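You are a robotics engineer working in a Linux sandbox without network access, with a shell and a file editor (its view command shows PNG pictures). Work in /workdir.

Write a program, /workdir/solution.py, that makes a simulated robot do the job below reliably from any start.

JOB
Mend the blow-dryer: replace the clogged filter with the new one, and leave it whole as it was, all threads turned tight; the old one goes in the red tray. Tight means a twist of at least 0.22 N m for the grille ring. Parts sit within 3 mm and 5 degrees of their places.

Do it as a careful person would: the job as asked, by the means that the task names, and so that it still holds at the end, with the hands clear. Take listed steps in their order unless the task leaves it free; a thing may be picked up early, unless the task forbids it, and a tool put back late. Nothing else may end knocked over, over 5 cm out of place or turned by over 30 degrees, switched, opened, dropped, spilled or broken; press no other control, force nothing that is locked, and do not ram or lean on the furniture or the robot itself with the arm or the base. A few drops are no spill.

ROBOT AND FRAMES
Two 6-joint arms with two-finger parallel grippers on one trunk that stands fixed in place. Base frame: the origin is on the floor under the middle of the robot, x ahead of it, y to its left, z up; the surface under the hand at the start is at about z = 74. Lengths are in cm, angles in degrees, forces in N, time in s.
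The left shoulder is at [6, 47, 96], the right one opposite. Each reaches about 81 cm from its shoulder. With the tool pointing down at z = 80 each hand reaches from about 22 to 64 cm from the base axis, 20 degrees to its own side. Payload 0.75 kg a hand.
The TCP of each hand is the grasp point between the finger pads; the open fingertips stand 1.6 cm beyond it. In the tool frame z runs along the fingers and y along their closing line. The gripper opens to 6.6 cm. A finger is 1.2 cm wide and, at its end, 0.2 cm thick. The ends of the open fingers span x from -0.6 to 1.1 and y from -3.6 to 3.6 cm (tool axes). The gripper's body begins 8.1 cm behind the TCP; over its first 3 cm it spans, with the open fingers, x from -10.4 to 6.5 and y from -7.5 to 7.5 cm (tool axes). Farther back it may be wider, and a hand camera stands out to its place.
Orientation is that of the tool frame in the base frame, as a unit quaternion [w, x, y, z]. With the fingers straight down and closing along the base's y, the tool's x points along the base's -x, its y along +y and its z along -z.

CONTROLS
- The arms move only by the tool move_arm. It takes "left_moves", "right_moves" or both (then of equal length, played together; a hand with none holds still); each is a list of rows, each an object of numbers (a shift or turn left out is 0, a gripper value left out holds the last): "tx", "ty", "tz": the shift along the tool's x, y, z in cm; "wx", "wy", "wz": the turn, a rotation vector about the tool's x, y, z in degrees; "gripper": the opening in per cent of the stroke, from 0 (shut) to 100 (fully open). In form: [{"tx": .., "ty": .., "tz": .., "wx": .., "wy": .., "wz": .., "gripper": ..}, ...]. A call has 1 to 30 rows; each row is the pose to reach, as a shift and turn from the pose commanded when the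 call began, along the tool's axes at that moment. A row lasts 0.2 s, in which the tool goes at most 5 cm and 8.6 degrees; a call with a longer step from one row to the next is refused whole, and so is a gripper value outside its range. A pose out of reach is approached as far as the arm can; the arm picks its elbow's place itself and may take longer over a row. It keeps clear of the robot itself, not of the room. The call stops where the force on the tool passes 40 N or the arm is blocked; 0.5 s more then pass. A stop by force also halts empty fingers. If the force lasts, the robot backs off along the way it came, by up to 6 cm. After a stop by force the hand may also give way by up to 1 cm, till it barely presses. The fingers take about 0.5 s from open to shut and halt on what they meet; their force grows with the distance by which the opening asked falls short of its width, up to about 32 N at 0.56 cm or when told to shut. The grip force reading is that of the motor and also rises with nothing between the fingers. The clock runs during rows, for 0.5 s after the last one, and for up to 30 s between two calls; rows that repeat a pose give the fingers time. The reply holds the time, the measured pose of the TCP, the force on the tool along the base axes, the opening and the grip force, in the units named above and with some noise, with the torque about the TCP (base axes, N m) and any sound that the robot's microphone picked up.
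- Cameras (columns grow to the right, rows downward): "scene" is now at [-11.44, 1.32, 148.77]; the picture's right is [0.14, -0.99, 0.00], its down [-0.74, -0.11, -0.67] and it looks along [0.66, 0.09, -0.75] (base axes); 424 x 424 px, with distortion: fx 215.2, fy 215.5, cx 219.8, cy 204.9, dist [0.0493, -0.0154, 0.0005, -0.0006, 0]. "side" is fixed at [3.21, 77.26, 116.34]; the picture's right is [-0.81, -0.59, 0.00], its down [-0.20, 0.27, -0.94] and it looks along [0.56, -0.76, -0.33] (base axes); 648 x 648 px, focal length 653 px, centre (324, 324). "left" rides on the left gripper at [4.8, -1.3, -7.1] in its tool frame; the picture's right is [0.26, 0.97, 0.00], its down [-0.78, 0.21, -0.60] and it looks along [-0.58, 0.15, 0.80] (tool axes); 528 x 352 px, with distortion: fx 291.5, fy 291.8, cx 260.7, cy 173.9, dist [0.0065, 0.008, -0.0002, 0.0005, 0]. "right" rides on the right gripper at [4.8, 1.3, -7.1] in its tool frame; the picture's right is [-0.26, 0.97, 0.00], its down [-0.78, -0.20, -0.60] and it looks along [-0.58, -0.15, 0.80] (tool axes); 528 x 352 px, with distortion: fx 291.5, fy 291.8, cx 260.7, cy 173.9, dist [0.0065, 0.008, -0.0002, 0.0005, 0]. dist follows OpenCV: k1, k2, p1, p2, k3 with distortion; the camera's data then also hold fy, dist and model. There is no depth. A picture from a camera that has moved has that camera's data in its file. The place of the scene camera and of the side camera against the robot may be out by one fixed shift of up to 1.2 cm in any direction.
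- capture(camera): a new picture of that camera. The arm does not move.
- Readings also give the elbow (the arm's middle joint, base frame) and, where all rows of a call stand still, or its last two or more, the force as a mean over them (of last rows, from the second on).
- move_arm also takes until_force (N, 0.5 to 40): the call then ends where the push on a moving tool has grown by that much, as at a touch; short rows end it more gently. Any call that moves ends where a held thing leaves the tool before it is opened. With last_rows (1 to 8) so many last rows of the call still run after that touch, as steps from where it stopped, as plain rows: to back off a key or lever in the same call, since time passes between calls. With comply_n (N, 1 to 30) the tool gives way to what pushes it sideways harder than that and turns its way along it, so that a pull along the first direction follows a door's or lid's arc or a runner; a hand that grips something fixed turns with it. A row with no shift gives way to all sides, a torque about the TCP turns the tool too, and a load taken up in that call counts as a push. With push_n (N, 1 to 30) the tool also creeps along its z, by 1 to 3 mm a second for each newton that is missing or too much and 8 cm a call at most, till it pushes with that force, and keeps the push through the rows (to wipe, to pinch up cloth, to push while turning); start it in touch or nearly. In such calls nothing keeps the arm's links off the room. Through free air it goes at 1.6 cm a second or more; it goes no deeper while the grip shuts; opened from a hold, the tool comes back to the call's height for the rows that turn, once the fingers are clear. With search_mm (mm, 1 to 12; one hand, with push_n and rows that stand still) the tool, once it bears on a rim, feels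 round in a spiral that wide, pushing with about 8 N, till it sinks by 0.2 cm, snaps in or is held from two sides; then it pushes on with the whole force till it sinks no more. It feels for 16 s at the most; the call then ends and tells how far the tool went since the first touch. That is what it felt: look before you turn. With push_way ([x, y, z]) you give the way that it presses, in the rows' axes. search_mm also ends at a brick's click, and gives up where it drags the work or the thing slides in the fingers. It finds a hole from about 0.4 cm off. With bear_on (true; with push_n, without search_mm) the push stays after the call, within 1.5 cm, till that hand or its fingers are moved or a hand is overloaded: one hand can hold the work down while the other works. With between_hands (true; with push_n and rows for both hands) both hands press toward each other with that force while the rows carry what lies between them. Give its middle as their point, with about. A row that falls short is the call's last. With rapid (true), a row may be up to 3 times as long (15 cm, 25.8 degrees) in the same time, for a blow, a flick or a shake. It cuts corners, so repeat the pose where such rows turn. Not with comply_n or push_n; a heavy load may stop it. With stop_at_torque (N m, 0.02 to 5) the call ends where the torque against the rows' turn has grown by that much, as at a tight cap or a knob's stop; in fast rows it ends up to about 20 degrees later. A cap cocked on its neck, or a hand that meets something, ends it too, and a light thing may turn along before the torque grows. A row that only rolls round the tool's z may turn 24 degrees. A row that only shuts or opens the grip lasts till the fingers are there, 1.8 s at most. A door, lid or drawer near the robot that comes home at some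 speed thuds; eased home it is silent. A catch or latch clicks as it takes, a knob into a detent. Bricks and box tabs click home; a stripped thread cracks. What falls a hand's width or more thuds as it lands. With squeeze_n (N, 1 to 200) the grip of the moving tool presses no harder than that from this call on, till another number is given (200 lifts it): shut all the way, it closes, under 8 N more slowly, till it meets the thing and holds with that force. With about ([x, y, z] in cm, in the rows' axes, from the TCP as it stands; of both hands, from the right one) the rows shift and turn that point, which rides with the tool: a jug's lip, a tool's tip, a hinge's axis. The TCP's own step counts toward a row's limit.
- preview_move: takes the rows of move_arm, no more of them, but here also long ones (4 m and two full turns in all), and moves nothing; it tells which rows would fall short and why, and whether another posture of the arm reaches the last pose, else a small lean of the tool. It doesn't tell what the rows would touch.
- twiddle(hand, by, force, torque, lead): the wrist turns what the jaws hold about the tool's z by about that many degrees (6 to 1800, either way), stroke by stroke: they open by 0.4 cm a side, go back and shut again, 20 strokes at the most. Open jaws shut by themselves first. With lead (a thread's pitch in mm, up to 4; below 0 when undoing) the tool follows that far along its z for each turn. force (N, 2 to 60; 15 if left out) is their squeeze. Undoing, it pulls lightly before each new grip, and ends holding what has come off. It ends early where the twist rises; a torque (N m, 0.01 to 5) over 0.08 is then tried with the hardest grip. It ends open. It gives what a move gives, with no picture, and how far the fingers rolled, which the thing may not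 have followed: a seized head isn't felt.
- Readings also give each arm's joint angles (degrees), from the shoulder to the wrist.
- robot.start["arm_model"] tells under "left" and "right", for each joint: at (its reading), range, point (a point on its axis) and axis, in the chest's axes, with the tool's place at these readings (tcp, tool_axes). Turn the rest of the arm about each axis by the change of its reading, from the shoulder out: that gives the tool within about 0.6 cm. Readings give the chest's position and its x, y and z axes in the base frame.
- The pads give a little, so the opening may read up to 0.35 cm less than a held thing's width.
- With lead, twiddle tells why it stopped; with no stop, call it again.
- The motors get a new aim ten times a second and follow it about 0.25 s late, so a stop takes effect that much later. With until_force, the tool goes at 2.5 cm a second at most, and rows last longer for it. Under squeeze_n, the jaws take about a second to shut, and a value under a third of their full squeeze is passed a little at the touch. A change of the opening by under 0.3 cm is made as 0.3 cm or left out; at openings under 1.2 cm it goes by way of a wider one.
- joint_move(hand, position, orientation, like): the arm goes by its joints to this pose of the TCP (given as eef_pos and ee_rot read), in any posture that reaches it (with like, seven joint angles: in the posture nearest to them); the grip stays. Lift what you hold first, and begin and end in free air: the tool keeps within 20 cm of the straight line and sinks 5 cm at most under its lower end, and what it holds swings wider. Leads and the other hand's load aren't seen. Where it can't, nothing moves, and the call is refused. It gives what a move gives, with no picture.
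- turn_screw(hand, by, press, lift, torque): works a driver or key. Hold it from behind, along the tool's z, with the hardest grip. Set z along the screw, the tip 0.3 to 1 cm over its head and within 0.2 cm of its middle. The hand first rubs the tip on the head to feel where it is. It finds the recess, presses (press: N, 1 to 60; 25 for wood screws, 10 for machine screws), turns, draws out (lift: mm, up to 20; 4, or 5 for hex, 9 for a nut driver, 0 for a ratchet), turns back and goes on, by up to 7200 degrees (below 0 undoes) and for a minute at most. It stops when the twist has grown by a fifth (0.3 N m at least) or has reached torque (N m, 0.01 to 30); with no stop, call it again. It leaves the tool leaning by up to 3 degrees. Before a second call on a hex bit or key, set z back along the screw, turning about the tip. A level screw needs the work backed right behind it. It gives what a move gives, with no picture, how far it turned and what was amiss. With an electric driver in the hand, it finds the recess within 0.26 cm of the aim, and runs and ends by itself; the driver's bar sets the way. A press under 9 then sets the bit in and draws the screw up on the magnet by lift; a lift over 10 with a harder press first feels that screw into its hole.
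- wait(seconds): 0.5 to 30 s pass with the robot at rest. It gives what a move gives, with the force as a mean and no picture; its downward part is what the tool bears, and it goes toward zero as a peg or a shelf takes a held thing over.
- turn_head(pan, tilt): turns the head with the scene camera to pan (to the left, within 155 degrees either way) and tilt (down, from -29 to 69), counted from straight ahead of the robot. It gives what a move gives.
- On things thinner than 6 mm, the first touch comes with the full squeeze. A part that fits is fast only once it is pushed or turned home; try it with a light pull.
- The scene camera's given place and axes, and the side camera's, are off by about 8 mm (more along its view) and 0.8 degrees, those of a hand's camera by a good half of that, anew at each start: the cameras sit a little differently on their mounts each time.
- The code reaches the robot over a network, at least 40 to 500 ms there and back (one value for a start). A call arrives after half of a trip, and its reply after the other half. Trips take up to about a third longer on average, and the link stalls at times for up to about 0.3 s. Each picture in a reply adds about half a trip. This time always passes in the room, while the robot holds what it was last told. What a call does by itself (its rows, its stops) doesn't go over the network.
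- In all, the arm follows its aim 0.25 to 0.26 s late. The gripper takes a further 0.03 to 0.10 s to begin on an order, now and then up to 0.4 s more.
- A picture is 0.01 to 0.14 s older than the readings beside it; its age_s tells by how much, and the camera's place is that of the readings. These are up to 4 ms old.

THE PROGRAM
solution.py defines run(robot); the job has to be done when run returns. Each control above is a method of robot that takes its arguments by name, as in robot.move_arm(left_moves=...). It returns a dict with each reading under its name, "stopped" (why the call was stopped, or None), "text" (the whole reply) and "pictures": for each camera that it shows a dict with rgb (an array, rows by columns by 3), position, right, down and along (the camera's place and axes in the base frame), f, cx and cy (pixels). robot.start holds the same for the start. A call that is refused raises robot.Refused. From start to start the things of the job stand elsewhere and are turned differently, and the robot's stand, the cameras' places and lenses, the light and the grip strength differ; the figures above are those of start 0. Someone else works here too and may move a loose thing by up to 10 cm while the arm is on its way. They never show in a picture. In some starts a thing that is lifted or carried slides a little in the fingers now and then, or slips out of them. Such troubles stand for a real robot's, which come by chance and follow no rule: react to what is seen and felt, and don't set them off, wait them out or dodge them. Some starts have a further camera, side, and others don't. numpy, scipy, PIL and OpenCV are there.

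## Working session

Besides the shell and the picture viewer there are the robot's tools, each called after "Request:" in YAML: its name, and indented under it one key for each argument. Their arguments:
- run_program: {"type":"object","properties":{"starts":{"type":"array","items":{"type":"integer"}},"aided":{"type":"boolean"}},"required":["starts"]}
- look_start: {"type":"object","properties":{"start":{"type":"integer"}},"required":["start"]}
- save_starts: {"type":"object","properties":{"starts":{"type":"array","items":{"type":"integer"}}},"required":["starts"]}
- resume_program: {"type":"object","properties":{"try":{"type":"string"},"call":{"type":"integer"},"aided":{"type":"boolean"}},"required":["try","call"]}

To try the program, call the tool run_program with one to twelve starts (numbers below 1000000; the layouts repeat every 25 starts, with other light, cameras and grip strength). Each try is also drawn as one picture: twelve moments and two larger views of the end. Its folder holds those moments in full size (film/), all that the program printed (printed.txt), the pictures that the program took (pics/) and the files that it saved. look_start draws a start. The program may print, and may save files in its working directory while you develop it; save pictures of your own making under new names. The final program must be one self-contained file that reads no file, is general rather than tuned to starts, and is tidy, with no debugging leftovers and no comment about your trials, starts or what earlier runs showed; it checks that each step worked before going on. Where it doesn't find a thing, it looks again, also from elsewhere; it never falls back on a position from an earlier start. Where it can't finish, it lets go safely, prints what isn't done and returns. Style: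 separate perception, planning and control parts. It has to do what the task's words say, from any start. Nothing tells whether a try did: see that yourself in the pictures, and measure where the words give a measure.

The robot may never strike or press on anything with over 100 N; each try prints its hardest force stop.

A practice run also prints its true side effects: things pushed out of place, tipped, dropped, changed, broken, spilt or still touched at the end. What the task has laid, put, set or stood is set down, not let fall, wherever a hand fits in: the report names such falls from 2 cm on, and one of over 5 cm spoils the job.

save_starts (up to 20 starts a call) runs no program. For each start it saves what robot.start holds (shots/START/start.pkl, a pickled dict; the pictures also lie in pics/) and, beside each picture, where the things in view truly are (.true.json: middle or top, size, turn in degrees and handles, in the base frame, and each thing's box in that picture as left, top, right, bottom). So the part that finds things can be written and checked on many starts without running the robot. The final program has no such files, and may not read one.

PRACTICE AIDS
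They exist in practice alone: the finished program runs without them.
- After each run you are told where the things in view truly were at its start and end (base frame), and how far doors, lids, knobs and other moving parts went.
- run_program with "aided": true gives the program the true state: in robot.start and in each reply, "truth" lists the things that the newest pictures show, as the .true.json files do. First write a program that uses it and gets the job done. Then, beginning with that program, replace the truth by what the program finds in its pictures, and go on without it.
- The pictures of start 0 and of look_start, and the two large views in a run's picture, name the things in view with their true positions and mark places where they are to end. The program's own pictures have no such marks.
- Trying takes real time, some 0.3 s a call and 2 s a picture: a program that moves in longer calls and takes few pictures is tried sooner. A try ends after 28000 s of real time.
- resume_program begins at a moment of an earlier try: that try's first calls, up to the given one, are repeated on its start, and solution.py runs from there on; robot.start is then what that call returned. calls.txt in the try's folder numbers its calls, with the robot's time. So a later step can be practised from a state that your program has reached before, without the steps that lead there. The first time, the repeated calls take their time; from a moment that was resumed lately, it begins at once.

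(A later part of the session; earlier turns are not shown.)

View /workdir/tmp/a.png

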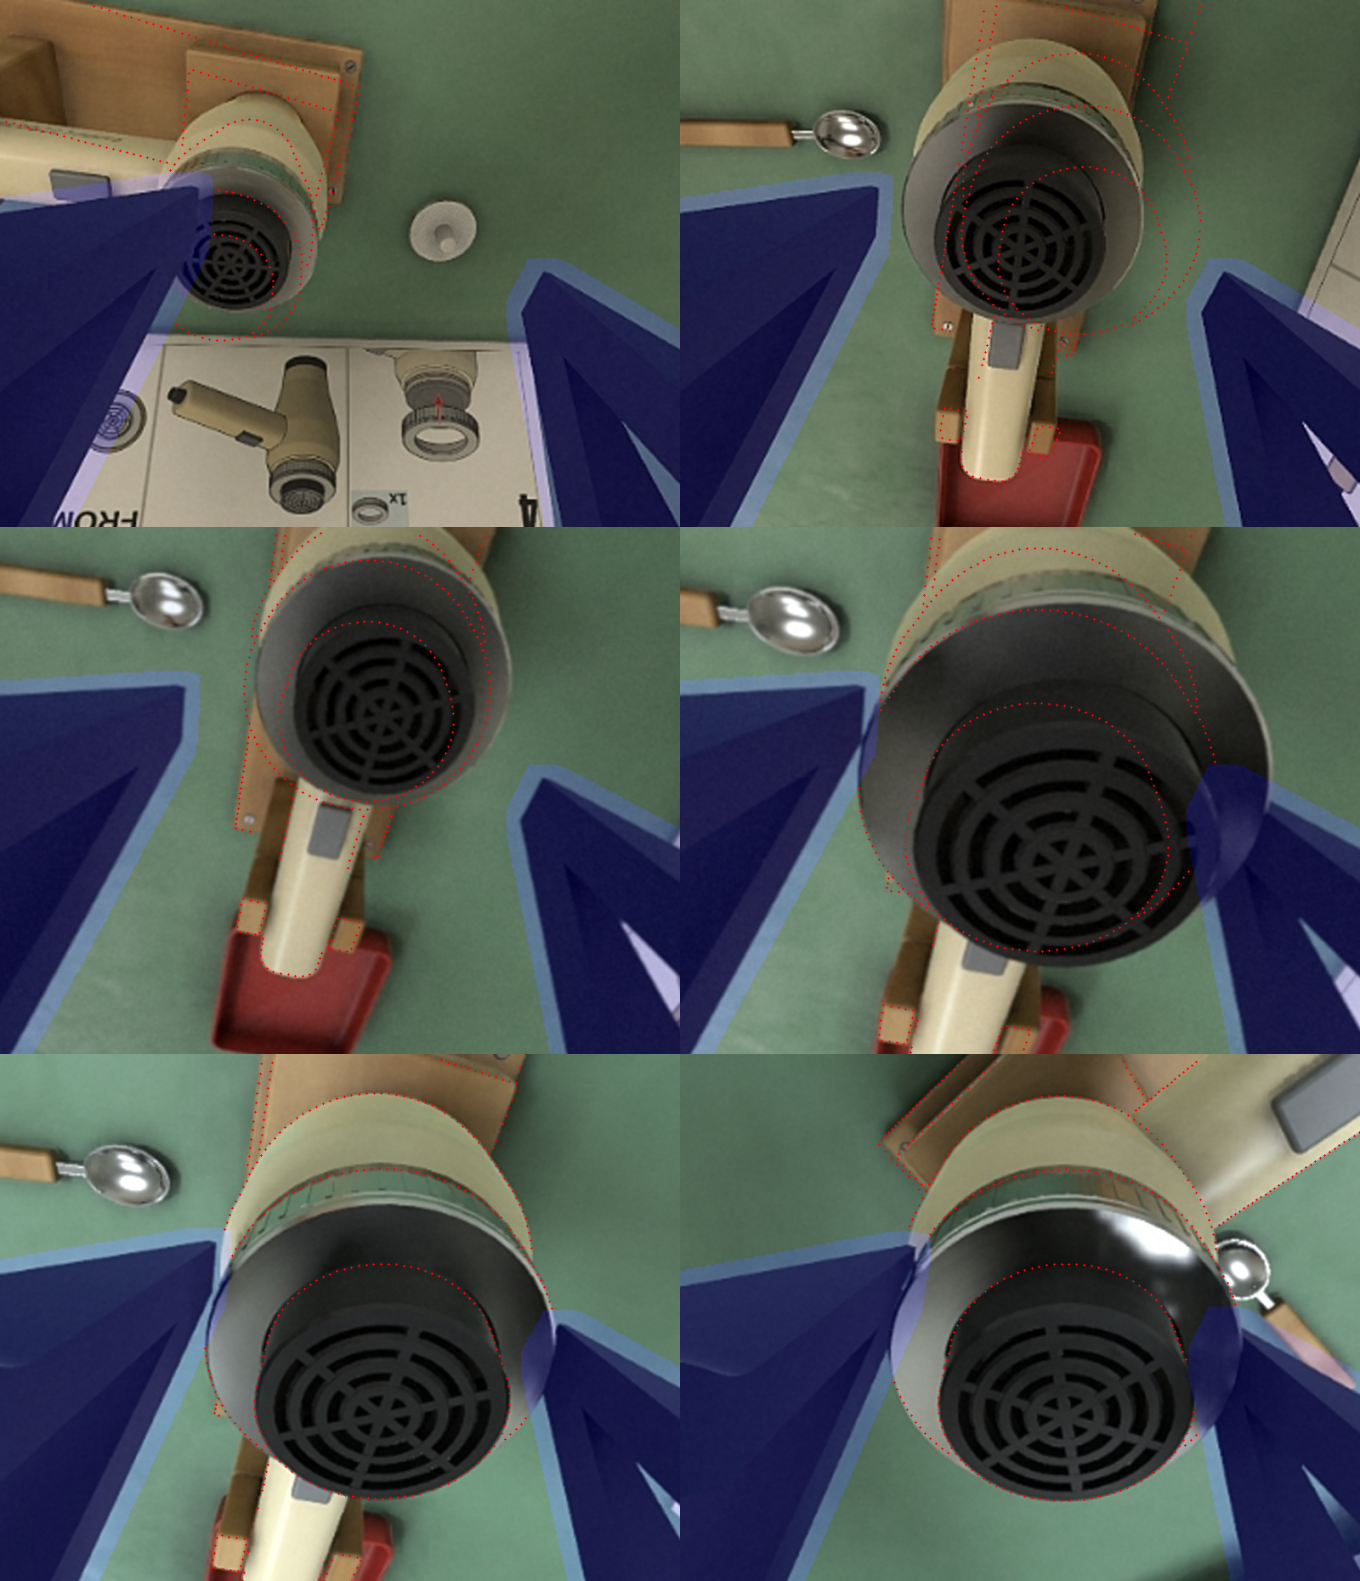

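View /workdir/tmp/b.png

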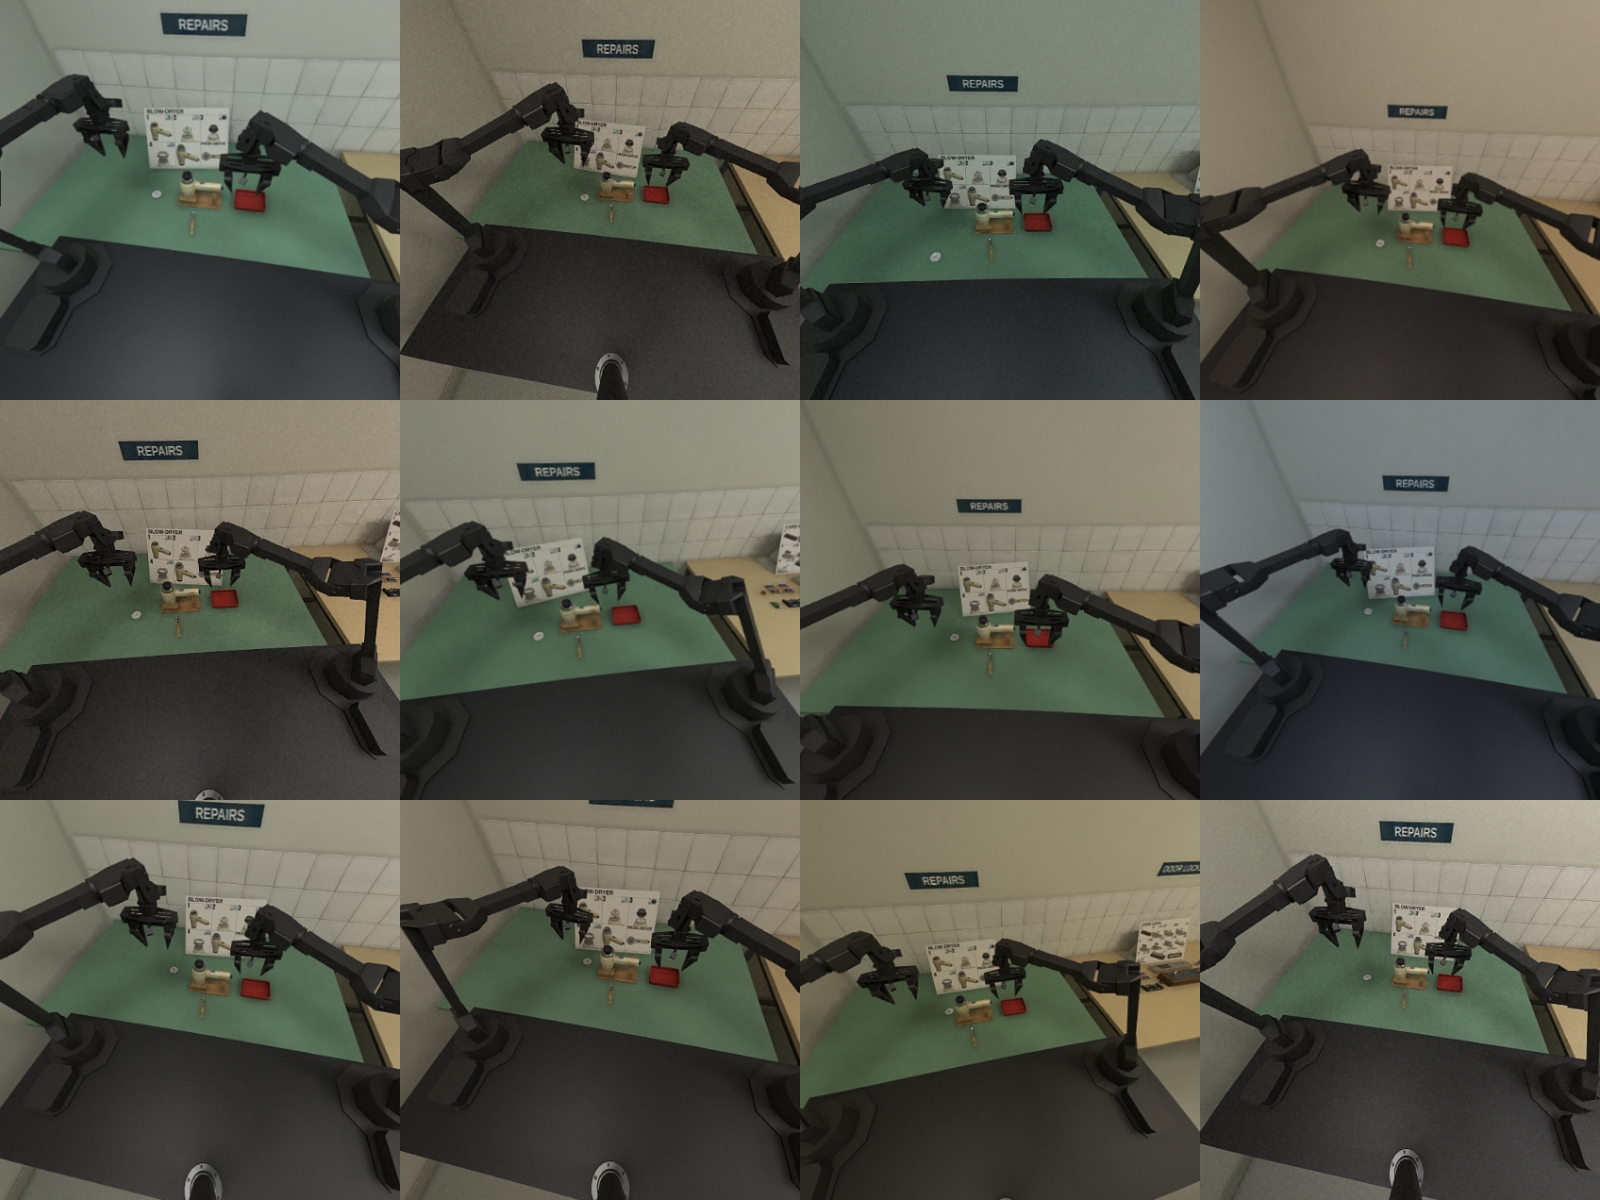

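```bash
cd /workdir; ls; ls dev runs; wc -l dev/*.py; cat dev/u.py; cat dev/base1.py; cat dev/e4.py
```

```text
dev
pics
runs
shots
solution.py
start0
summ.py
tmp
dev:
base0.py
base1.py
e1.py
e2.py
e3.py
e4.py
f1.py
f2.py
fing.pkl
geo.py
j1.py
s1.py
s2.py
s3.py
s4.py
s5.py
u.py

runs:
003_start0
004_start1
005_start0
005_start3
005_start9
006_start0
   35 dev/base0.py
   70 dev/base1.py
   15 dev/e1.py
   17 dev/e2.py
   17 dev/e3.py
   61 dev/e4.py
   14 dev/f1.py
   86 dev/f2.py
  219 dev/geo.py
    7 dev/j1.py
   19 dev/s1.py
   13 dev/s2.py
   18 dev/s3.py
   12 dev/s4.py
   16 dev/s5.py
   32 dev/u.py
  651 total
import pickle,cv2,numpy as np,glob,sys
def load(run,s=None):
    d=sorted(glob.glob(f'/workdir/runs/{int(run):03d}_'+("*" if s is None else f"start{s}")))[0]
    return pickle.load(open(d+'/log.pkl','rb'))
def pics(L,cam=None,tag=None):
    out=[];last=None
    for i,(n,k,o) in enumerate(L):
        if 'left_eef_pos' in o: last=o
        for c,p in o.get('pictures',{}).items():
            if (cam is None or c==cam) and (tag is None or tag in n):
                p=dict(p); p['read']=last; p['i']=i; p['tag']=n; p['cam']=c; p['truth']=o.get('truth'); out.append(p)
    return out
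def sheet(ims,cols,path,scale=1):
    ims=[cv2.resize(i,None,fx=scale,fy=scale,interpolation=cv2.INTER_CUBIC if scale>1 else cv2.INTER_AREA) for i in ims]
    h=max(i.shape[0] for i in ims);w=max(i.shape[1] for i in ims)
    rows=(len(ims)+cols-1)//cols
    S=np.zeros((rows*h,cols*w,3),np.uint8)
    for k,i in enumerate(ims): S[k//cols*h:k//cols*h+i.shape[0],k%cols*w:k%cols*w+i.shape[1]]=i
    cv2.imwrite(path,S[...,::-1])
def zoom(img,x0,y0,x1,y1,s=5,grid=10,gamma=1):
    c=img[y0:y1,x0:x1]
    if gamma!=1: c=(255*(c/255.)**gamma).astype(np.uint8)
    z=cv2.resize(c,None,fx=s,fy=s,interpolation=cv2.INTER_CUBIC).copy()
    if grid:
        for x in range((x0//grid+1)*grid,x1,grid):
            X=int((x-x0+.5)*s); cv2.line(z,(X,0),(X,6),(255,255,0)); 
            if x%(2*grid)==0: cv2.putText(z,str(x),(X-12,18),0,.4,(255,255,0))
            for y in range((y0//grid+1)*grid,y1,grid): z[int((y-y0+.5)*s),X]=(255,0,255)
        for y in range((y0//grid+1)*grid,y1,grid):
            Y=int((y-y0+.5)*s); cv2.line(z,(0,Y),(6,Y),(255,255,0))
            if y%(2*grid)==0: cv2.putText(z,str(y),(8,Y+4),0,.4,(255,255,0))
    return z
import pickle, time
np.set_printoptions(precision=2,suppress=True,linewidth=170)
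LOG=[]
import builtins
F=open('out.txt','w')
def print(*a): builtins.print(*a,file=F,flush=True)
KEYS=('tx','ty','tz','wx','wy','wz')
DOWN=np.diag([-1.,1.,-1.])
def Rz(a): return Rv([0,0,a])
class Bot:
    def __init__(s,robot): s.r=robot; s.last=robot.start; LOG.append(('start',None,robot.start))
    def call(s,name,tag='',**k):
        o=getattr(s.r,name)(**k)
        LOG.append((name+':'+tag,k,dict(o)))
        if 'left_eef_pos' in o: s.last=o
        if o.get('truth'): s.truth={t['name']:t for t in o['truth']}
        if o.get('stopped'): print('STOP',name,tag,o['stopped'])
        ex={a:b for a,b in o.items() if not a.startswith(('left','right','chest','head')) and a not in ('text','time','stopped','truth','pictures','taken')}
        if ex: print('EXTRA',name,ex)
        return o
    def cap(s,c,tag=''): return View(s.call('capture',tag,camera=c)['pictures'][c])
class Arm:
    def __init__(s,b,h):
        s.b=b;s.h=h;s.K=Kin(b.r.start,h); s.qc=s.K.read(b.last); s.C=s.K.fk(s.qc)
    @property
    def q(s): return s.K.read(s.b.last)
    @property
    def M(s): return s.K.fk(s.q)
    def g(s,k): return s.b.last[s.h+'_'+k]
    def play(s,Ms,grip=None,tag='',**k):
        rows=[]
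        for M in Ms:
            D=inv(s.C)@M; r=dict(zip(KEYS,map(float,np.r_[D[:3,3],rv(D[:3,:3])])))
            if grip is not None: r['gripper']=float(grip)
            rows.append(r)
        o=s.b.call('move_arm',tag,**{s.h+'_moves':rows},**k); s.C=s.M if o['stopped'] else Ms[-1]; s.qc=s.K.ik(s.C,s.q); return o
    def line(s,M,step=3.,ang=7.):
        d=M[:3,3]-s.C[:3,3]; w=rv(M[:3,:3]@s.C[:3,:3].T); n=int(max(1,np.ceil(np.linalg.norm(d)/step),np.ceil(np.linalg.norm(w)/ang)))
        return [T(s.C[:3,3]+d*i/n,Rv(w*i/n)@s.C[:3,:3]) for i in range(1,n+1)]
    def go(s,M,step=3.,ang=7.,hold=0,**k): return s.play(s.line(M,step,ang)+[M]*hold,**k)
def save():
    pickle.dump(LOG,open('log.pkl','wb'))
class Hand(Arm):
    def __init__(s,b,h):
        super().__init__(b,h); s.dp=np.zeros(3); s.dR=np.eye(3); s.mt=NOM[h]
    @property
    def true(s): return s.fix(s.M)
    def fix(s,M): return T(M[:3,3]+s.dp,s.dR@M[:3,:3])
    def lead(s,dq):
        return np.where(dq>0,[.25,.3,.5,.15,.3,.15],[-.2,-1.8,-.3,-.15,-.4,-.2])*np.clip(abs(dq)/.6,0,1)
    def to(s,G,it=3,tol=.07,verbose=False,**k):
        for i in range(it):
            q=s.q; Mr=T(G[:3,3]-s.dp,s.dR.T@G[:3,:3]); qt=s.K.ik(Mr,q); dq=qt-q; off=s.qc-q
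            if abs(dq[1])<.7:
                C,J,_=s.K.fk(qt,True); W=np.array([1,1,.5,.03,.03,.03])[:,None]; fr=[0,2,3,4,5]
                dq[fr]+=np.linalg.lstsq((J*W)[:,fr],(J*W)[:,1]*dq[1],rcond=None)[0]; dq[1]=0
            big=abs(dq)>.6; off=np.where(big,s.lead(dq),off)
            o=s.go(s.K.fk(q+dq+off),**k); e=s.true[:3,3]-G[:3,3]; w=rv(s.true[:3,:3]@G[:3,:3].T)
            if verbose: print('  to',G[:3,3],e,w,dq,s.q-q)
            if o['stopped'] or (np.linalg.norm(e*[1,1,.5])<tol and np.linalg.norm(w[:2])<1): break
        return o
    def grip(s,w,**k): return s.play([s.C],grip=np.clip(w/6.6*100,0,100),**k)
    def look(s,O,lay,tag='view',big=False):
        v=s.b.cap(s.h,tag); tool=v.pose@inv(NOM[s.h]); mask=finger_mask(v,s.mt,s.g('gripper_width')); pose=inv(O)@s.fix(tool)@s.mt
        pose,sd,q=search(v,pose,lay,mask,np.array([.5,.5,.5,2.5,2.5,2.5] if big else [.3,.3,.3,.7,.7,.7]),np.array([0,0,15.]),K=150 if big else 30); tt=O@pose@inv(s.mt)
        if q>.6: s.dp=tt[:3,3]-tool[:3,3]; s.dR=tt[:3,:3]@tool[:3,:3].T
        print('look',tool[:3,3],s.dp,rv(s.dR),round(q,2))
    def say(s,t=''):
        M=s.true; print(t,s.b.last['time'],M[:3,3],rv(M[:3,:3]@DOWN.T),'q6',s.q[5].round(1),'w',s.g('gripper_width'),s.g('grasp_force'),'F',s.g('contact_force'),s.g('wrist_torque'),[(n[:2],*t['centre'],t['yaw'],t['tilt']) for n,t in s.b.truth.items() if n in s.watch])
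    watch=('grille ring','cream dryer housing')
def run(robot):
    b=Bot(robot); a=Hand(b,'left'); RING,GR,OLD,NEW,H='grille ring','black grille','clogged filter','new filter','cream dryer housing'
    a.watch=(RING,GR)
    def pos(n): return np.array(b.truth[n]['centre'])
    def roll(deg,dz=0,step=20):
        n=int(np.ceil(abs(deg)/step))
        for k0 in range(0,n,8):
            m=min(8,n-k0); a.play([a.C@T([0,0,-dz*k/n],Rz(-deg*k/n)) for k in range(1,m+1)])
    def put(name,xy,h,w):
        a.to(T([*xy,94],DOWN),it=1); b.cap('left','carry'+name); a.to(T([*xy,74+h+2.5],DOWN),it=1); b.cap('left','low'+name)
        for i in range(8):
            foot=b.truth[name]['foot_top_z'][0]; a.go(T([0,0,-max(.3,min(1.5,foot-74.3))])@a.C); a.say('put')
            if foot<74.05: break
        a.grip(w); a.say('open'); b.cap('left','put'+name)
        for z in (3,7):
            a.to(T([*xy,74+h+z],DOWN),it=1); b.cap('left','table'+name)
        a.to(T([*xy,95],DOWN),it=1)
    try:
        b.truth={t['name']:t for t in robot.start['truth']}; c=pos(RING); O=T([c[0],c[1],74]); lay=station(SP)
        x,sd,r=fit_mount('left',[(View(robot.start['pictures']['left']),6.59)]); a.mt=mount('left',x)
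        a.to(T(c+[-5,1,10],DOWN),it=1); a.look(O,lay,big=True)
        a.to(T(c+[0,0,5],DOWN),it=1); roll(-150-a.q[5]); R=Rz(rv(a.true[:3,:3]@DOWN.T)[2])@DOWN
        for stroke in range(5):
            c=pos(RING); O=T(c-[0,0,14.4])
            a.to(T(c+[0,0,3],R),it=2); a.look(O,lay)
            a.to(T(c+[0,0,1.2],R),it=3,step=.7); a.say('down')
            a.grip(0); a.say('grip')
            for i in range(5):
                roll(60,.033); a.say('turn')
            z0=a.M[2,3]
            for i in range(3):
                a.go(T([0,0,.4])@a.C); a.say('lift')
                if a.M[2,3]>z0+.5: break
            b.cap('left','lift')
            if pos(RING)[2]-pos(GR)[2]>.1: break
            a.go(T([0,0,-.4*(i+1)])@a.C); a.say('back')
            a.grip(6.6); a.say('open'); a.to(T(c+[0,0,3.5],a.true[:3,:3]),it=1); a.say('up'); roll(-300)
        Rn=a.true[:3,:3]
        for z in (3.5,6):
            a.to(T(c+[0,0,z],Rn),it=1); b.cap('left','ringup'); a.say('ringup')
        b.cap('side'); roll(-rv(Rn@DOWN.T)[2]); b.cap('left','ringup')
        put(RING,(38,42),1.9,6.6)
        a.watch=(GR,H); c=pos(GR)
        for z in (7,4,1.8):
            a.to(T(c+[0,0,z],DOWN),it=2); b.cap('left','grille')
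        a.grip(0); a.say('grip')
        for z in (3.5,6):
            a.to(T(c+[0,0,z],DOWN),it=1,step=.7); b.cap('left','grilleup'); a.say('up')
        b.cap('side'); put(GR,(36,32),3,5.6)
        a.to(T(c+[0,0,7],DOWN),it=1); b.cap('left','old'); a.watch=(OLD,H); c=pos(OLD); a.grip(3)
        for z in (4,1.7):
            a.to(T(c+[.3,0,z],DOWN),it=2); b.cap('left','old')
        a.grip(0); a.say('grip')
        for z in (3.7,6.5):
            a.to(T(c+[.3,0,z],DOWN),it=1,step=.7); b.cap('left','oldup'); a.say('up')
        b.cap('side'); put(OLD,(29,25),2.9,3)
        a.grip(6.6)
        for d in ([-6,0,9],[0,0,7],[0,0,4]):
            a.to(T(c+d,DOWN),it=1); b.cap('left','empty')
        b.cap('side'); a.say('end')
    finally: save()
```

```bash
cd /workdir; cat dev/geo.py
```

```text
import numpy as np, cv2
from scipy.spatial.transform import Rotation as Rot
from scipy.ndimage import gaussian_filter1d
def Rq(q): return Rot.from_quat([q[1],q[2],q[3],q[0]]).as_matrix()
def Rv(v): return cv2.Rodrigues(np.radians(np.asarray(v,float)))[0]
def rv(R): return Rot.from_matrix(R).as_rotvec(degrees=True)
def T(p=(0,0,0),R=None):
    M=np.eye(4); M[:3,3]=p
    if R is not None: M[:3,:3]=R
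    return M
def T6(x): return T(x[:3],Rv(x[3:6]))
def ap(M,P): return np.asarray(P)@M[:3,:3].T+M[:3,3]
inv=np.linalg.inv
def ortho(R):
    u,_,v=np.linalg.svd(R); return u@v
class View:
    def __init__(s,p):
        s.p=p; s.rgb=p['rgb']; s.f=np.array([p['f'],p.get('fy',p['f'])]); s.c=np.array([p['cx'],p['cy']]); s.dist=np.array(p.get('dist',np.zeros(5)),float)
        s.pose=T(p['position'],ortho(np.c_[p['right'],p['down'],p['along']]))
        s.img=s.rgb.astype(np.float32); s.h,s.w=s.rgb.shape[:2]
    def px(s,Pc):
        xy=Pc[...,:2]/np.maximum(Pc[...,2:],.3); x,y=xy[...,0],xy[...,1]; r2=np.minimum(x*x+y*y,2.5); k1,k2,p1,p2,k3=s.dist
        g=1+r2*(k1+r2*(k2+r2*k3))
        return np.stack([x*g+2*p1*x*y+p2*(r2+2*x*x),y*g+p1*(r2+2*y*y)+2*p2*x*y],-1)*s.f+s.c
    def ray(s,uv):
        K=np.array([[s.f[0],0,s.c[0]],[0,s.f[1],s.c[1]],[0,0,1]])
        xy=cv2.undistortPoints(np.asarray(uv,float).reshape(-1,1,2),K,s.dist).reshape(-1,2)
        return np.c_[xy,np.ones(len(xy))]
    def hit(s,uv,z,pose=None,ax=2):
        pose=s.pose if pose is None else pose
        d=s.ray(uv)@pose[:3,:3].T
        return pose[:3,3]+d*((z-pose[ax,3])/d[:,ax])[:,None]
def profiles(img,uv,n,reach,step=.5):
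    t=np.arange(-reach-2,reach+2.01,step); tang=n[:,::-1]*[1,-1]
    acc=0
    for o in (-1,0,1):
        g=(uv[:,None]+n[:,None]*t[None,:,None]+o*tang[:,None]).astype(np.float32)
        acc=acc+cv2.remap(img,g[...,0],g[...,1],cv2.INTER_LINEAR,borderMode=cv2.BORDER_REPLICATE)
    return t,acc/3
def edges(img,uv,n,reach):
    t,p=profiles(img,uv,n,reach)
    g=np.linalg.norm(gaussian_filter1d(p,1.4,axis=1,order=1),axis=2)*2
    pk=(g[:,1:-1]>=g[:,:-2])&(g[:,1:-1]>g[:,2:])&(abs(t[1:-1])<=reach)
    sc=np.where(pk,g[:,1:-1]*np.exp(-.5*(t[1:-1]/reach)**2),0)
    k=sc.argmax(1)+1; i=np.arange(len(k)); a,b,c=g[i,k-1],g[i,k],g[i,k+1]
    d=t[k]+.25*(a-c)/np.minimum(a-2*b+c,-1e-6)
    return np.clip(d,-reach,reach),np.where(sc.max(1)>0,b,0)
NOM={'left':T([4.81,-1.28,-7.06],Rv([-31.132,-23.981,72.427])),'right':T([4.81,1.28,-7.06],Rv([-25.647,-33.379,100.798]))}
def circle(r,z,n=48):
    a=np.arange(n)*2*np.pi/n; return np.c_[r*np.cos(a),r*np.sin(a),np.full(n,z)]
def lathe(prof,n=96): return np.vstack([circle(r,z,n) for r,z in prof])
def rect(x0,x1,y0,y1,z): return np.array([[x0,y0,z],[x1,y0,z],[x1,y1,z],[x0,y1,z]],float)
def box(x0,x1,y0,y1,z0,z1): return np.vstack([rect(x0,x1,y0,y1,z0),rect(x0,x1,y0,y1,z1)])
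def hull_idx(Pc):
    xy=Pc[:,:2]/np.maximum(Pc[:,2:],.3); return cv2.convexHull((xy*300).astype(np.float32),returnPoints=False).ravel()
def spread(v,Pc,idx,gap=4):
    uv=v.px(Pc[idx]); L=np.minimum(np.linalg.norm(np.roll(uv,-1,0)-uv,axis=1),800); c=np.r_[0,np.cumsum(L)]
    s=np.arange(gap/2,c[-1],gap); k=np.searchsorted(c,s,'right')-1
    return idx[k],np.roll(idx,-1)[k],((s-c[k])/L[k])[:,None]
FING=dict(A=[.881,-.01,1.6],B=[-.096,-.01,1.6],C=[-1.916,.493,-3.5],D=[.881,.22,1.6],E=[1.522,1.518,-1.5])
def finger_lines(w):
    out=[]
    for s in (-1,1):
        for a,b,n in (('E','D',14),('A','B',6),('B','C',18)):
            t=np.linspace(.15 if n==6 else .04,.85 if n==6 else .96,n)[:,None]; a=np.array(FING[a]);b=np.array(FING[b])
            P=(a+(b-a)*t+[0,w/2,0])*[1,s,1]; out.append(np.c_[P,np.tile((b-a)*[1,s,1]*s,(n,1))])
    o=np.vstack(out); return o[:,:3],o[:,3:]
BLADE=np.array([FING['A'],FING['B'],FING['D'],[-2.8,.74,-6],[-2.8,3,-6],[2.0,.53,-3.8],[2.0,2.48,-3.8],[2.0,.7,-6],[2.0,2.5,-6]])
KNUCKLE=np.array([[x,y,z] for x,z in ((2,-3.8),(2.9,-4.6),(3.25,-5.3),(3.25,-6.2),(1,-6.2)) for y in (.65,2.4)])
def finger_mask(v,M,w,grow=7):
    m=np.zeros((v.h,v.w),np.uint8)
    for s in (-1,1):
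        for B in (BLADE,KNUCKLE):
            Pc=ap(inv(M),(B+[0,w/2,0])*[1,s,1]); uv=Pc[:,:2]/np.maximum(Pc[:,2:],.1)*v.f+v.c
            cv2.fillConvexPoly(m,cv2.convexHull(np.round(uv).astype(np.int32)),1)
    return cv2.dilate(m,np.ones((2*grow+1,2*grow+1),np.uint8))
def prj(v,M,P,D):
    Mi=inv(M); uv=v.px(ap(Mi,P)); t=v.px(ap(Mi,P+1e-3*D))-uv; t/=np.linalg.norm(t,axis=1)[:,None]+1e-12
    return uv,t[:,::-1]*[1,-1]
def mount(h,x): return T(NOM[h][:3,3]+x[:3],Rv(x[3:])@NOM[h][:3,:3])
def gn(res,x,x0,sig,scale,it=3,noise=1.):
    for i in range(it):
        r=res(x); J=np.stack([(res(x+1e-4*e)-r)/1e-4 for e in np.eye(len(x))],1); w=1/(1+(r/scale)**2)**2/noise**2
        H=J.T@(J*w[:,None])+np.diag(1/np.square(sig)); x=x-np.linalg.solve(H,J.T@(w*r)+(x-x0)/np.square(sig))
    return x,H,res(x)
def fit_mount(h,VW):
    v,w=VW[0]; gr=np.stack(np.meshgrid(*[np.arange(-1.1,1.11,.1)]*3),-1).reshape(-1,3)
    P,D=finger_lines(w); uv,n=prj(v,NOM[h],P,D); I=cv2.GaussianBlur(np.log(v.img.mean(2)+15),(0,0),2)
    U=v.px((P[None]-NOM[h][:3,3]-gr[:,None])@NOM[h][:3,:3])
    f=lambda U: cv2.remap(I,U[...,0].astype(np.float32),U[...,1].astype(np.float32),1,borderMode=cv2.BORDER_REPLICATE)
    sc=abs(np.clip(f(U+3*n)-f(U-3*n),-.7,.7).mean(1)); x=np.r_[gr[sc.argmax()],0,0,0]
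    for reach in (8,4,2,2):
        O=[]
        for v,w in VW:
            P,D=finger_lines(w); uv,n=prj(v,mount(h,x),P,D); d,st=edges(np.log(v.img+15)*60 if reach>3 else v.img,uv,n,reach)
            ok=(st>8)&(uv[:,0]>4)&(uv[:,0]<v.w-5)&(uv[:,1]<v.h-5); O.append((v,P[ok],(uv+n*d[:,None])[ok],n[ok]))
        x,H,r=gn(lambda x:np.concatenate([((v.px(ap(inv(mount(h,x)),P))-q)*n).sum(1) for v,P,q,n in O]),x,0,[.4,.4,.4,.4,.4,.4],reach/2,noise=.2)
    return x,np.sqrt(np.diag(inv(H))),np.median(abs(r))
def sample(v,pose,layers,mask=None,gap=4):
    """layers: top first; each (points, loops, use_outline)"""
    m=np.zeros((v.h,v.w),np.uint8) if mask is None else mask.copy(); m[:3]=m[-3:]=1; m[:,:3]=m[:,-3:]=1
    out=[];Pi=inv(pose);base=0
    for li,(P,loops,outline) in enumerate(layers):
        Pc=ap(Pi,P); hi=hull_idx(Pc)
        for idx in ([hi] if outline else [])+list(loops):
            a,b,t=spread(v,Pc,np.asarray(idx),gap); uv=v.px(Pc[a]*(1-t)+Pc[b]*t); ij=np.clip(np.round(uv),0,[v.w-1,v.h-1]).astype(int); ok=m[ij[:,1],ij[:,0]]==0
            out.append(np.c_[a+base,b+base,t,np.full(len(a),li)][ok])
        a,b,t=spread(v,Pc,hi,3); poly=np.round(v.px(Pc[a]*(1-t)+Pc[b]*t)).astype(np.int32)
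        if len(poly)>2: cv2.fillPoly(m,[poly],1); cv2.polylines(m,[poly],True,1,4)
        base+=len(P)
    o=np.vstack(out); return o[:,0].astype(int),o[:,1].astype(int),o[:,2:3],o[:,3].astype(int)
def allpts(layers): return np.vstack([l[0] for l in layers])
SP=dict(pa=4.4,py0=-14.8,py1=5.0,pz=.8,ba=3.7,by=3.7,bz=3.5,qa=2.5,qy0=-12.5,qy1=-10.85,cz=11.1,ci=1.63,hx=1.5,hz=10.,hh=1.8,hr=1.2,hy=-13.8,r0=2.33,r1=3.02,z1=8.,r2=3.4,z2=11.,r3=3.35,z3=12.7,rr=3.,rz=15.1,gr=2.,gz=16.3)
SP.update({'pa': 4.448, 'py0': -14.962, 'py1': 4.941, 'pz': 0.741, 'ba': 3.8, 'by': 3.79, 'bz': 3.471, 'qa': 2.554, 'qy0': -12.791, 'qy1': -10.856, 'cz': 11.113, 'ci': 1.55, 'hx': 1.361, 'hz': 10.042, 'hh': 1.673, 'hr': 0.969, 'hy': -14.304, 'r0': 2.28, 'r1': 3.383, 'z1': 9.169, 'r2': 3.42, 'z2': 9.86, 'r3': 3.404, 'z3': 12.015, 'rr': 3.03, 'rz': 15.1, 'gr': 2.0, 'gz': 16.3})
def station(e):
    g=lambda *a:[e[k] for k in a]
    pa,py0,py1,pz,ba,by,bz,qa,qy0,qy1,cz,ci,hx,hz,hh,hr,hy=g(*'pa py0 py1 pz ba by bz qa qy0 qy1 cz ci hx hz hh hr hy'.split())
    c=circle(hr,0,48)+1e-6; sec=np.c_[c[:,0]+np.sign(c[:,0])*(hx-hr),np.zeros(48),hz+c[:,1]+np.sign(c[:,1])*(hh-hr)]
    top=[np.arange(4,8)]
    return [(lathe([(e['gr'],e['gz']),(e['gr'],e['rz'])]),[],1),(lathe([(e['rr'],e['rz']-.05),(e['rr'],e['rz']-1.35)]),[],1),
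      (lathe([(3.,13.3),g('r3','z3'),g('r2','z2')]),[],0),
      (box(-qa,-ci,qy0,qy1,8.2,cz),top,0),(box(ci,qa,qy0,qy1,8.2,cz),top,0),
      (np.vstack([sec+[0,-3.,0],sec+[0,hy,0]]),[],1),
      (box(-qa,qa,qy0,qy1,pz,8.2),[],0),
      (box(-ba,ba,-by,by,pz,bz),top,0),(box(-pa,pa,py0,py1,0,pz),[],1)][:2]+[
      (lathe([(3.,13.3),g('r3','z3'),g('r2','z2'),g('r1','z1'),(e['r0'],3.5)]),[],1),
      (box(-qa,-ci,qy0,qy1,8.2,cz),top,0),(box(ci,qa,qy0,qy1,8.2,cz),top,0),
      (np.vstack([sec+[0,-2.,0],sec+[0,hy,0]]),[],1),
      (box(-qa,qa,qy0,qy1,pz,8.2),[],0),
      (box(-ba,ba,-by,by,pz,bz),top,0),(box(-pa,pa,py0,py1,0,pz),[],1)]
def pert(pose,x,pivot): 
    R=Rv(x[3:6]); return T(pivot+x[:3]-R@pivot,R)@pose
def measure(v,pose,layers,mask,reach):
    a,b,t,li=sample(v,pose,layers,mask); A=allpts(layers); P=A[a]*(1-t)+A[b]*t; uv,n=prj(v,pose,P,A[b]-A[a]); d,st=edges(v.img,uv,n,reach); ok=st>5
    return a[ok],b[ok],t[ok],P[ok],(uv+n*d[:,None])[ok],n[ok],li[ok]
def coarse(v,pose,layers,mask,rng=40):
    a,b,t,li=sample(v,pose,layers,mask); A=allpts(layers); P=A[a]*(1-t)+A[b]*t; uv,n=prj(v,pose,P,A[b]-A[a])
    I=cv2.GaussianBlur(v.img,(0,0),2); gr=np.stack(np.meshgrid(*[np.arange(-rng,rng+1,2.)]*2),-1).reshape(-1,1,2); U=uv[None]+gr
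    f=lambda U,I=I: cv2.remap(I,U[...,0].astype(np.float32),U[...,1].astype(np.float32),1,borderMode=cv2.BORDER_REPLICATE)
    g=np.minimum(np.linalg.norm(f(U+n)-f(U-n),axis=2),25)
    if mask is not None: g=np.where(f(U,mask)>0,8,g)
    s=gr[g.mean(1).argmax(),0]; c=uv.mean(0); r0,r1=v.ray([c,c+s]); r0/=np.linalg.norm(r0); r1/=np.linalg.norm(r1)
    return pose@T(R=Rv(np.degrees(np.cross(r1,r0))))
def track(v,pose,layers,mask,sig=(1,1,1,4,4,4),reaches=(8,6,4,3,2,2),pivot=np.array([0,0,15.])):
    x=np.zeros(6)
    for reach in reaches:
        a,b,t,P,q,n,li=measure(v,pert(pose,x,pivot),layers,mask,reach)
        x,H,r=gn(lambda x:((v.px(ap(inv(pert(pose,x,pivot)),P))-q)*n).sum(1),x,0,sig,reach*.6)
    return pert(pose,x,pivot),np.sqrt(np.diag(inv(H))),(abs(r)<.7).mean()
def draw(v,pose,layers,mask,s=2):
    a,b,t,li=sample(v,pose,layers,mask); A=allpts(layers); uv=v.px(ap(inv(pose),A[a]*(1-t)+A[b]*t)); I=v.rgb.copy()
    if mask is not None: I[...,2]=np.where(mask>0,np.minimum(I[...,2].astype(int)+50,255),I[...,2])
    I=cv2.resize(I,None,fx=s,fy=s,interpolation=cv2.INTER_CUBIC)
    for p in uv: cv2.circle(I,tuple(np.floor((p+.5)*s).astype(int)),1,(255,0,0),-1)
    return I

def bundle(items,build,e,free,reaches=(4,3,2,2,1.5),pivot=np.array([0,0,15.])):
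    """items: [v,pose,mask,key]"""
    for reach in reaches:
        O=[measure(v,pose,build(e,k),mask,reach) for v,pose,mask,k in items]
        for it in range(3):
            A={k:allpts(build(e,k)) for k in set(i[3] for i in items)}
            dA={k:[allpts(build({**e,f:e[f]+1e-3},k)) for f in free] for k in A}
            Hs=np.eye(len(free))*4; gs=np.zeros(len(free)); keep=[]; R=[]
            for (v,pose,mask,k),(a,b,t,P,q,n,li) in zip(items,O):
                f=lambda A,pose:((v.px(ap(inv(pose),A[a]*(1-t)+A[b]*t))-q)*n).sum(1)
                r=f(A[k],pose); Jm=np.stack([(f(d,pose)-r)/1e-3 for d in dA[k]],1); Jp=np.stack([(f(A[k],pert(pose,1e-4*u,pivot))-r)/1e-4 for u in np.eye(6)],1)
                w=1/(1+(r/(.5*reach))**2)**2; Hp=inv(Jp.T@(Jp*w[:,None])+np.eye(6)*.5); C=Jm.T@(Jp*w[:,None]); gp=Jp.T@(w*r)
                Hs+=Jm.T@(Jm*w[:,None])-C@Hp@C.T; gs+=Jm.T@(w*r)-C@Hp@gp; keep.append((Hp,C,gp)); R.append(r)
            dm=-np.linalg.solve(Hs,gs)
            for f_,d in zip(free,dm): e[f_]+=d
            for i,(Hp,C,gp) in zip(items,keep): i[1]=pert(i[1],-Hp@(gp+C.T@dm),pivot)
        print(reach,np.median(abs(np.concatenate(R))))
    print({k:round(float(e[k]),3) for k in e}); print(dict(zip(free,np.sqrt(np.diag(inv(Hs))).round(3).tolist())))
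    return R

class Kin:
    IDX=[0,1,3,4,5,6]
    def __init__(s,start,h):
        m=start['arm_model'][h]; s.at=np.array(m['at'])[s.IDX]; c=np.array(start['chest position'])
        s.pt=np.array(m['point'])[s.IDX]+c; s.ax=np.array(m['axis'])[s.IDX]; s.ax/=np.linalg.norm(s.ax,axis=1)[:,None]; s.tool=T(m['tcp']+c,ortho(np.array(m['tool_axes']).T)); s.h=h
    def fk(s,q,jac=False):
        M=np.eye(4); pts=[];axs=[]
        for p,a,d in zip(s.pt,s.ax,q-s.at):
            pts.append(ap(M,p)); axs.append(M[:3,:3]@a); R=Rv(a*d); M=M@T(p-R@p,R)
        M=M@s.tool
        if not jac: return M
        pts=np.array(pts);axs=np.array(axs)
        return M,np.vstack([np.radians(np.cross(axs,M[:3,3]-pts)).T,axs.T]),pts
    def ik(s,M,q):
        for i in range(30):
            C,J,_=s.fk(q,True); e=np.r_[M[:3,3]-C[:3,3],rv(M[:3,:3]@C[:3,:3].T)]
            if abs(e).max()<1e-5: break
            d=np.linalg.solve(J.T@J+1e-6*np.eye(6),J.T@e); q=q+d*min(1,20/abs(d).max())
        return q
    def read(s,o):
        q=np.array(o[s.h+'_joint angles'])[s.IDX]; C,J,pts=s.fk(q,True)
        e=np.r_[(o[s.h+'_eef_pos']-C[:3,3])/.007,rv(Rq(o[s.h+'_ee_rot'])@C[:3,:3].T)/.04,np.zeros(6)]
        return q+np.linalg.lstsq(np.vstack([J[:3]/.007,J[3:]/.04,np.eye(6)/.03]),e,rcond=None)[0]
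def rowT(r): return T6(np.array([r.get(k,0) for k in ('tx','ty','tz','wx','wy','wz')]))
def edge_maps(v,mask,pad):
    I=cv2.GaussianBlur(np.log(v.img+20)*80,(0,0),1.2); gx=cv2.Sobel(I,-1,1,0)/8; gy=cv2.Sobel(I,-1,0,1)/8; out=[]
    R=[np.linalg.norm(gx*np.cos(a)+gy*np.sin(a),axis=2) for a in np.arange(8)*np.pi/8]
    for k in range(8):
        s=np.clip((R[k]-2*R[(k+4)%8])/6,0,1).astype(np.float32); s=cv2.GaussianBlur(cv2.dilate(s,np.ones((3,3))),(0,0),1.5)
        if mask is not None: s[mask>0]=.25
        out.append(np.pad(s,pad,constant_values=.25))
    return np.array(out)
def search(v,pose,layers,mask,sig,pivot,K=150,rng=40,top=4):
    a,b,t,li=sample(v,pose,layers,None,6); A=allpts(layers); P=A[a]*(1-t)+A[b]*t; pad=rng+40; S=edge_maps(v,mask,pad)
    W=np.lib.stride_tricks.sliding_window_view(S,(2*rng+1,2*rng+1),(1,2))[...,::2,::2]
    X=np.random.default_rng(0).normal(size=(K,6))*sig; X[0]=0; los=pivot-pose[:3,3]; los/=np.linalg.norm(los); X[:,:3]=X[:,2:3]*los; out=[]
    for x in X:
        p=pert(pose,x,pivot); uv,n=prj(v,p,P,A[b]-A[a]); o=np.round(np.arctan2(n[:,1],n[:,0])/np.pi*8).astype(int)%8; ij=np.clip(np.round(uv)+40,0,[v.w+79,v.h+79]).astype(int)
        sc=W[o,ij[:,1],ij[:,0]].mean(0); k=np.unravel_index(sc.argmax(),sc.shape); s=np.array(k[::-1])*2-rng
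        c=ap(inv(p),pivot); r=v.ray(v.px(c)+s)[0]; out.append((sc.max(),p@T(c-r*c[2])))
    out.sort(key=lambda o:-o[0])
    res=[track(v,p,layers,mask,sig,(5,4,3,2,2),pivot) for s,p in out[:top]]
    return max(res,key=lambda r:r[2])
```

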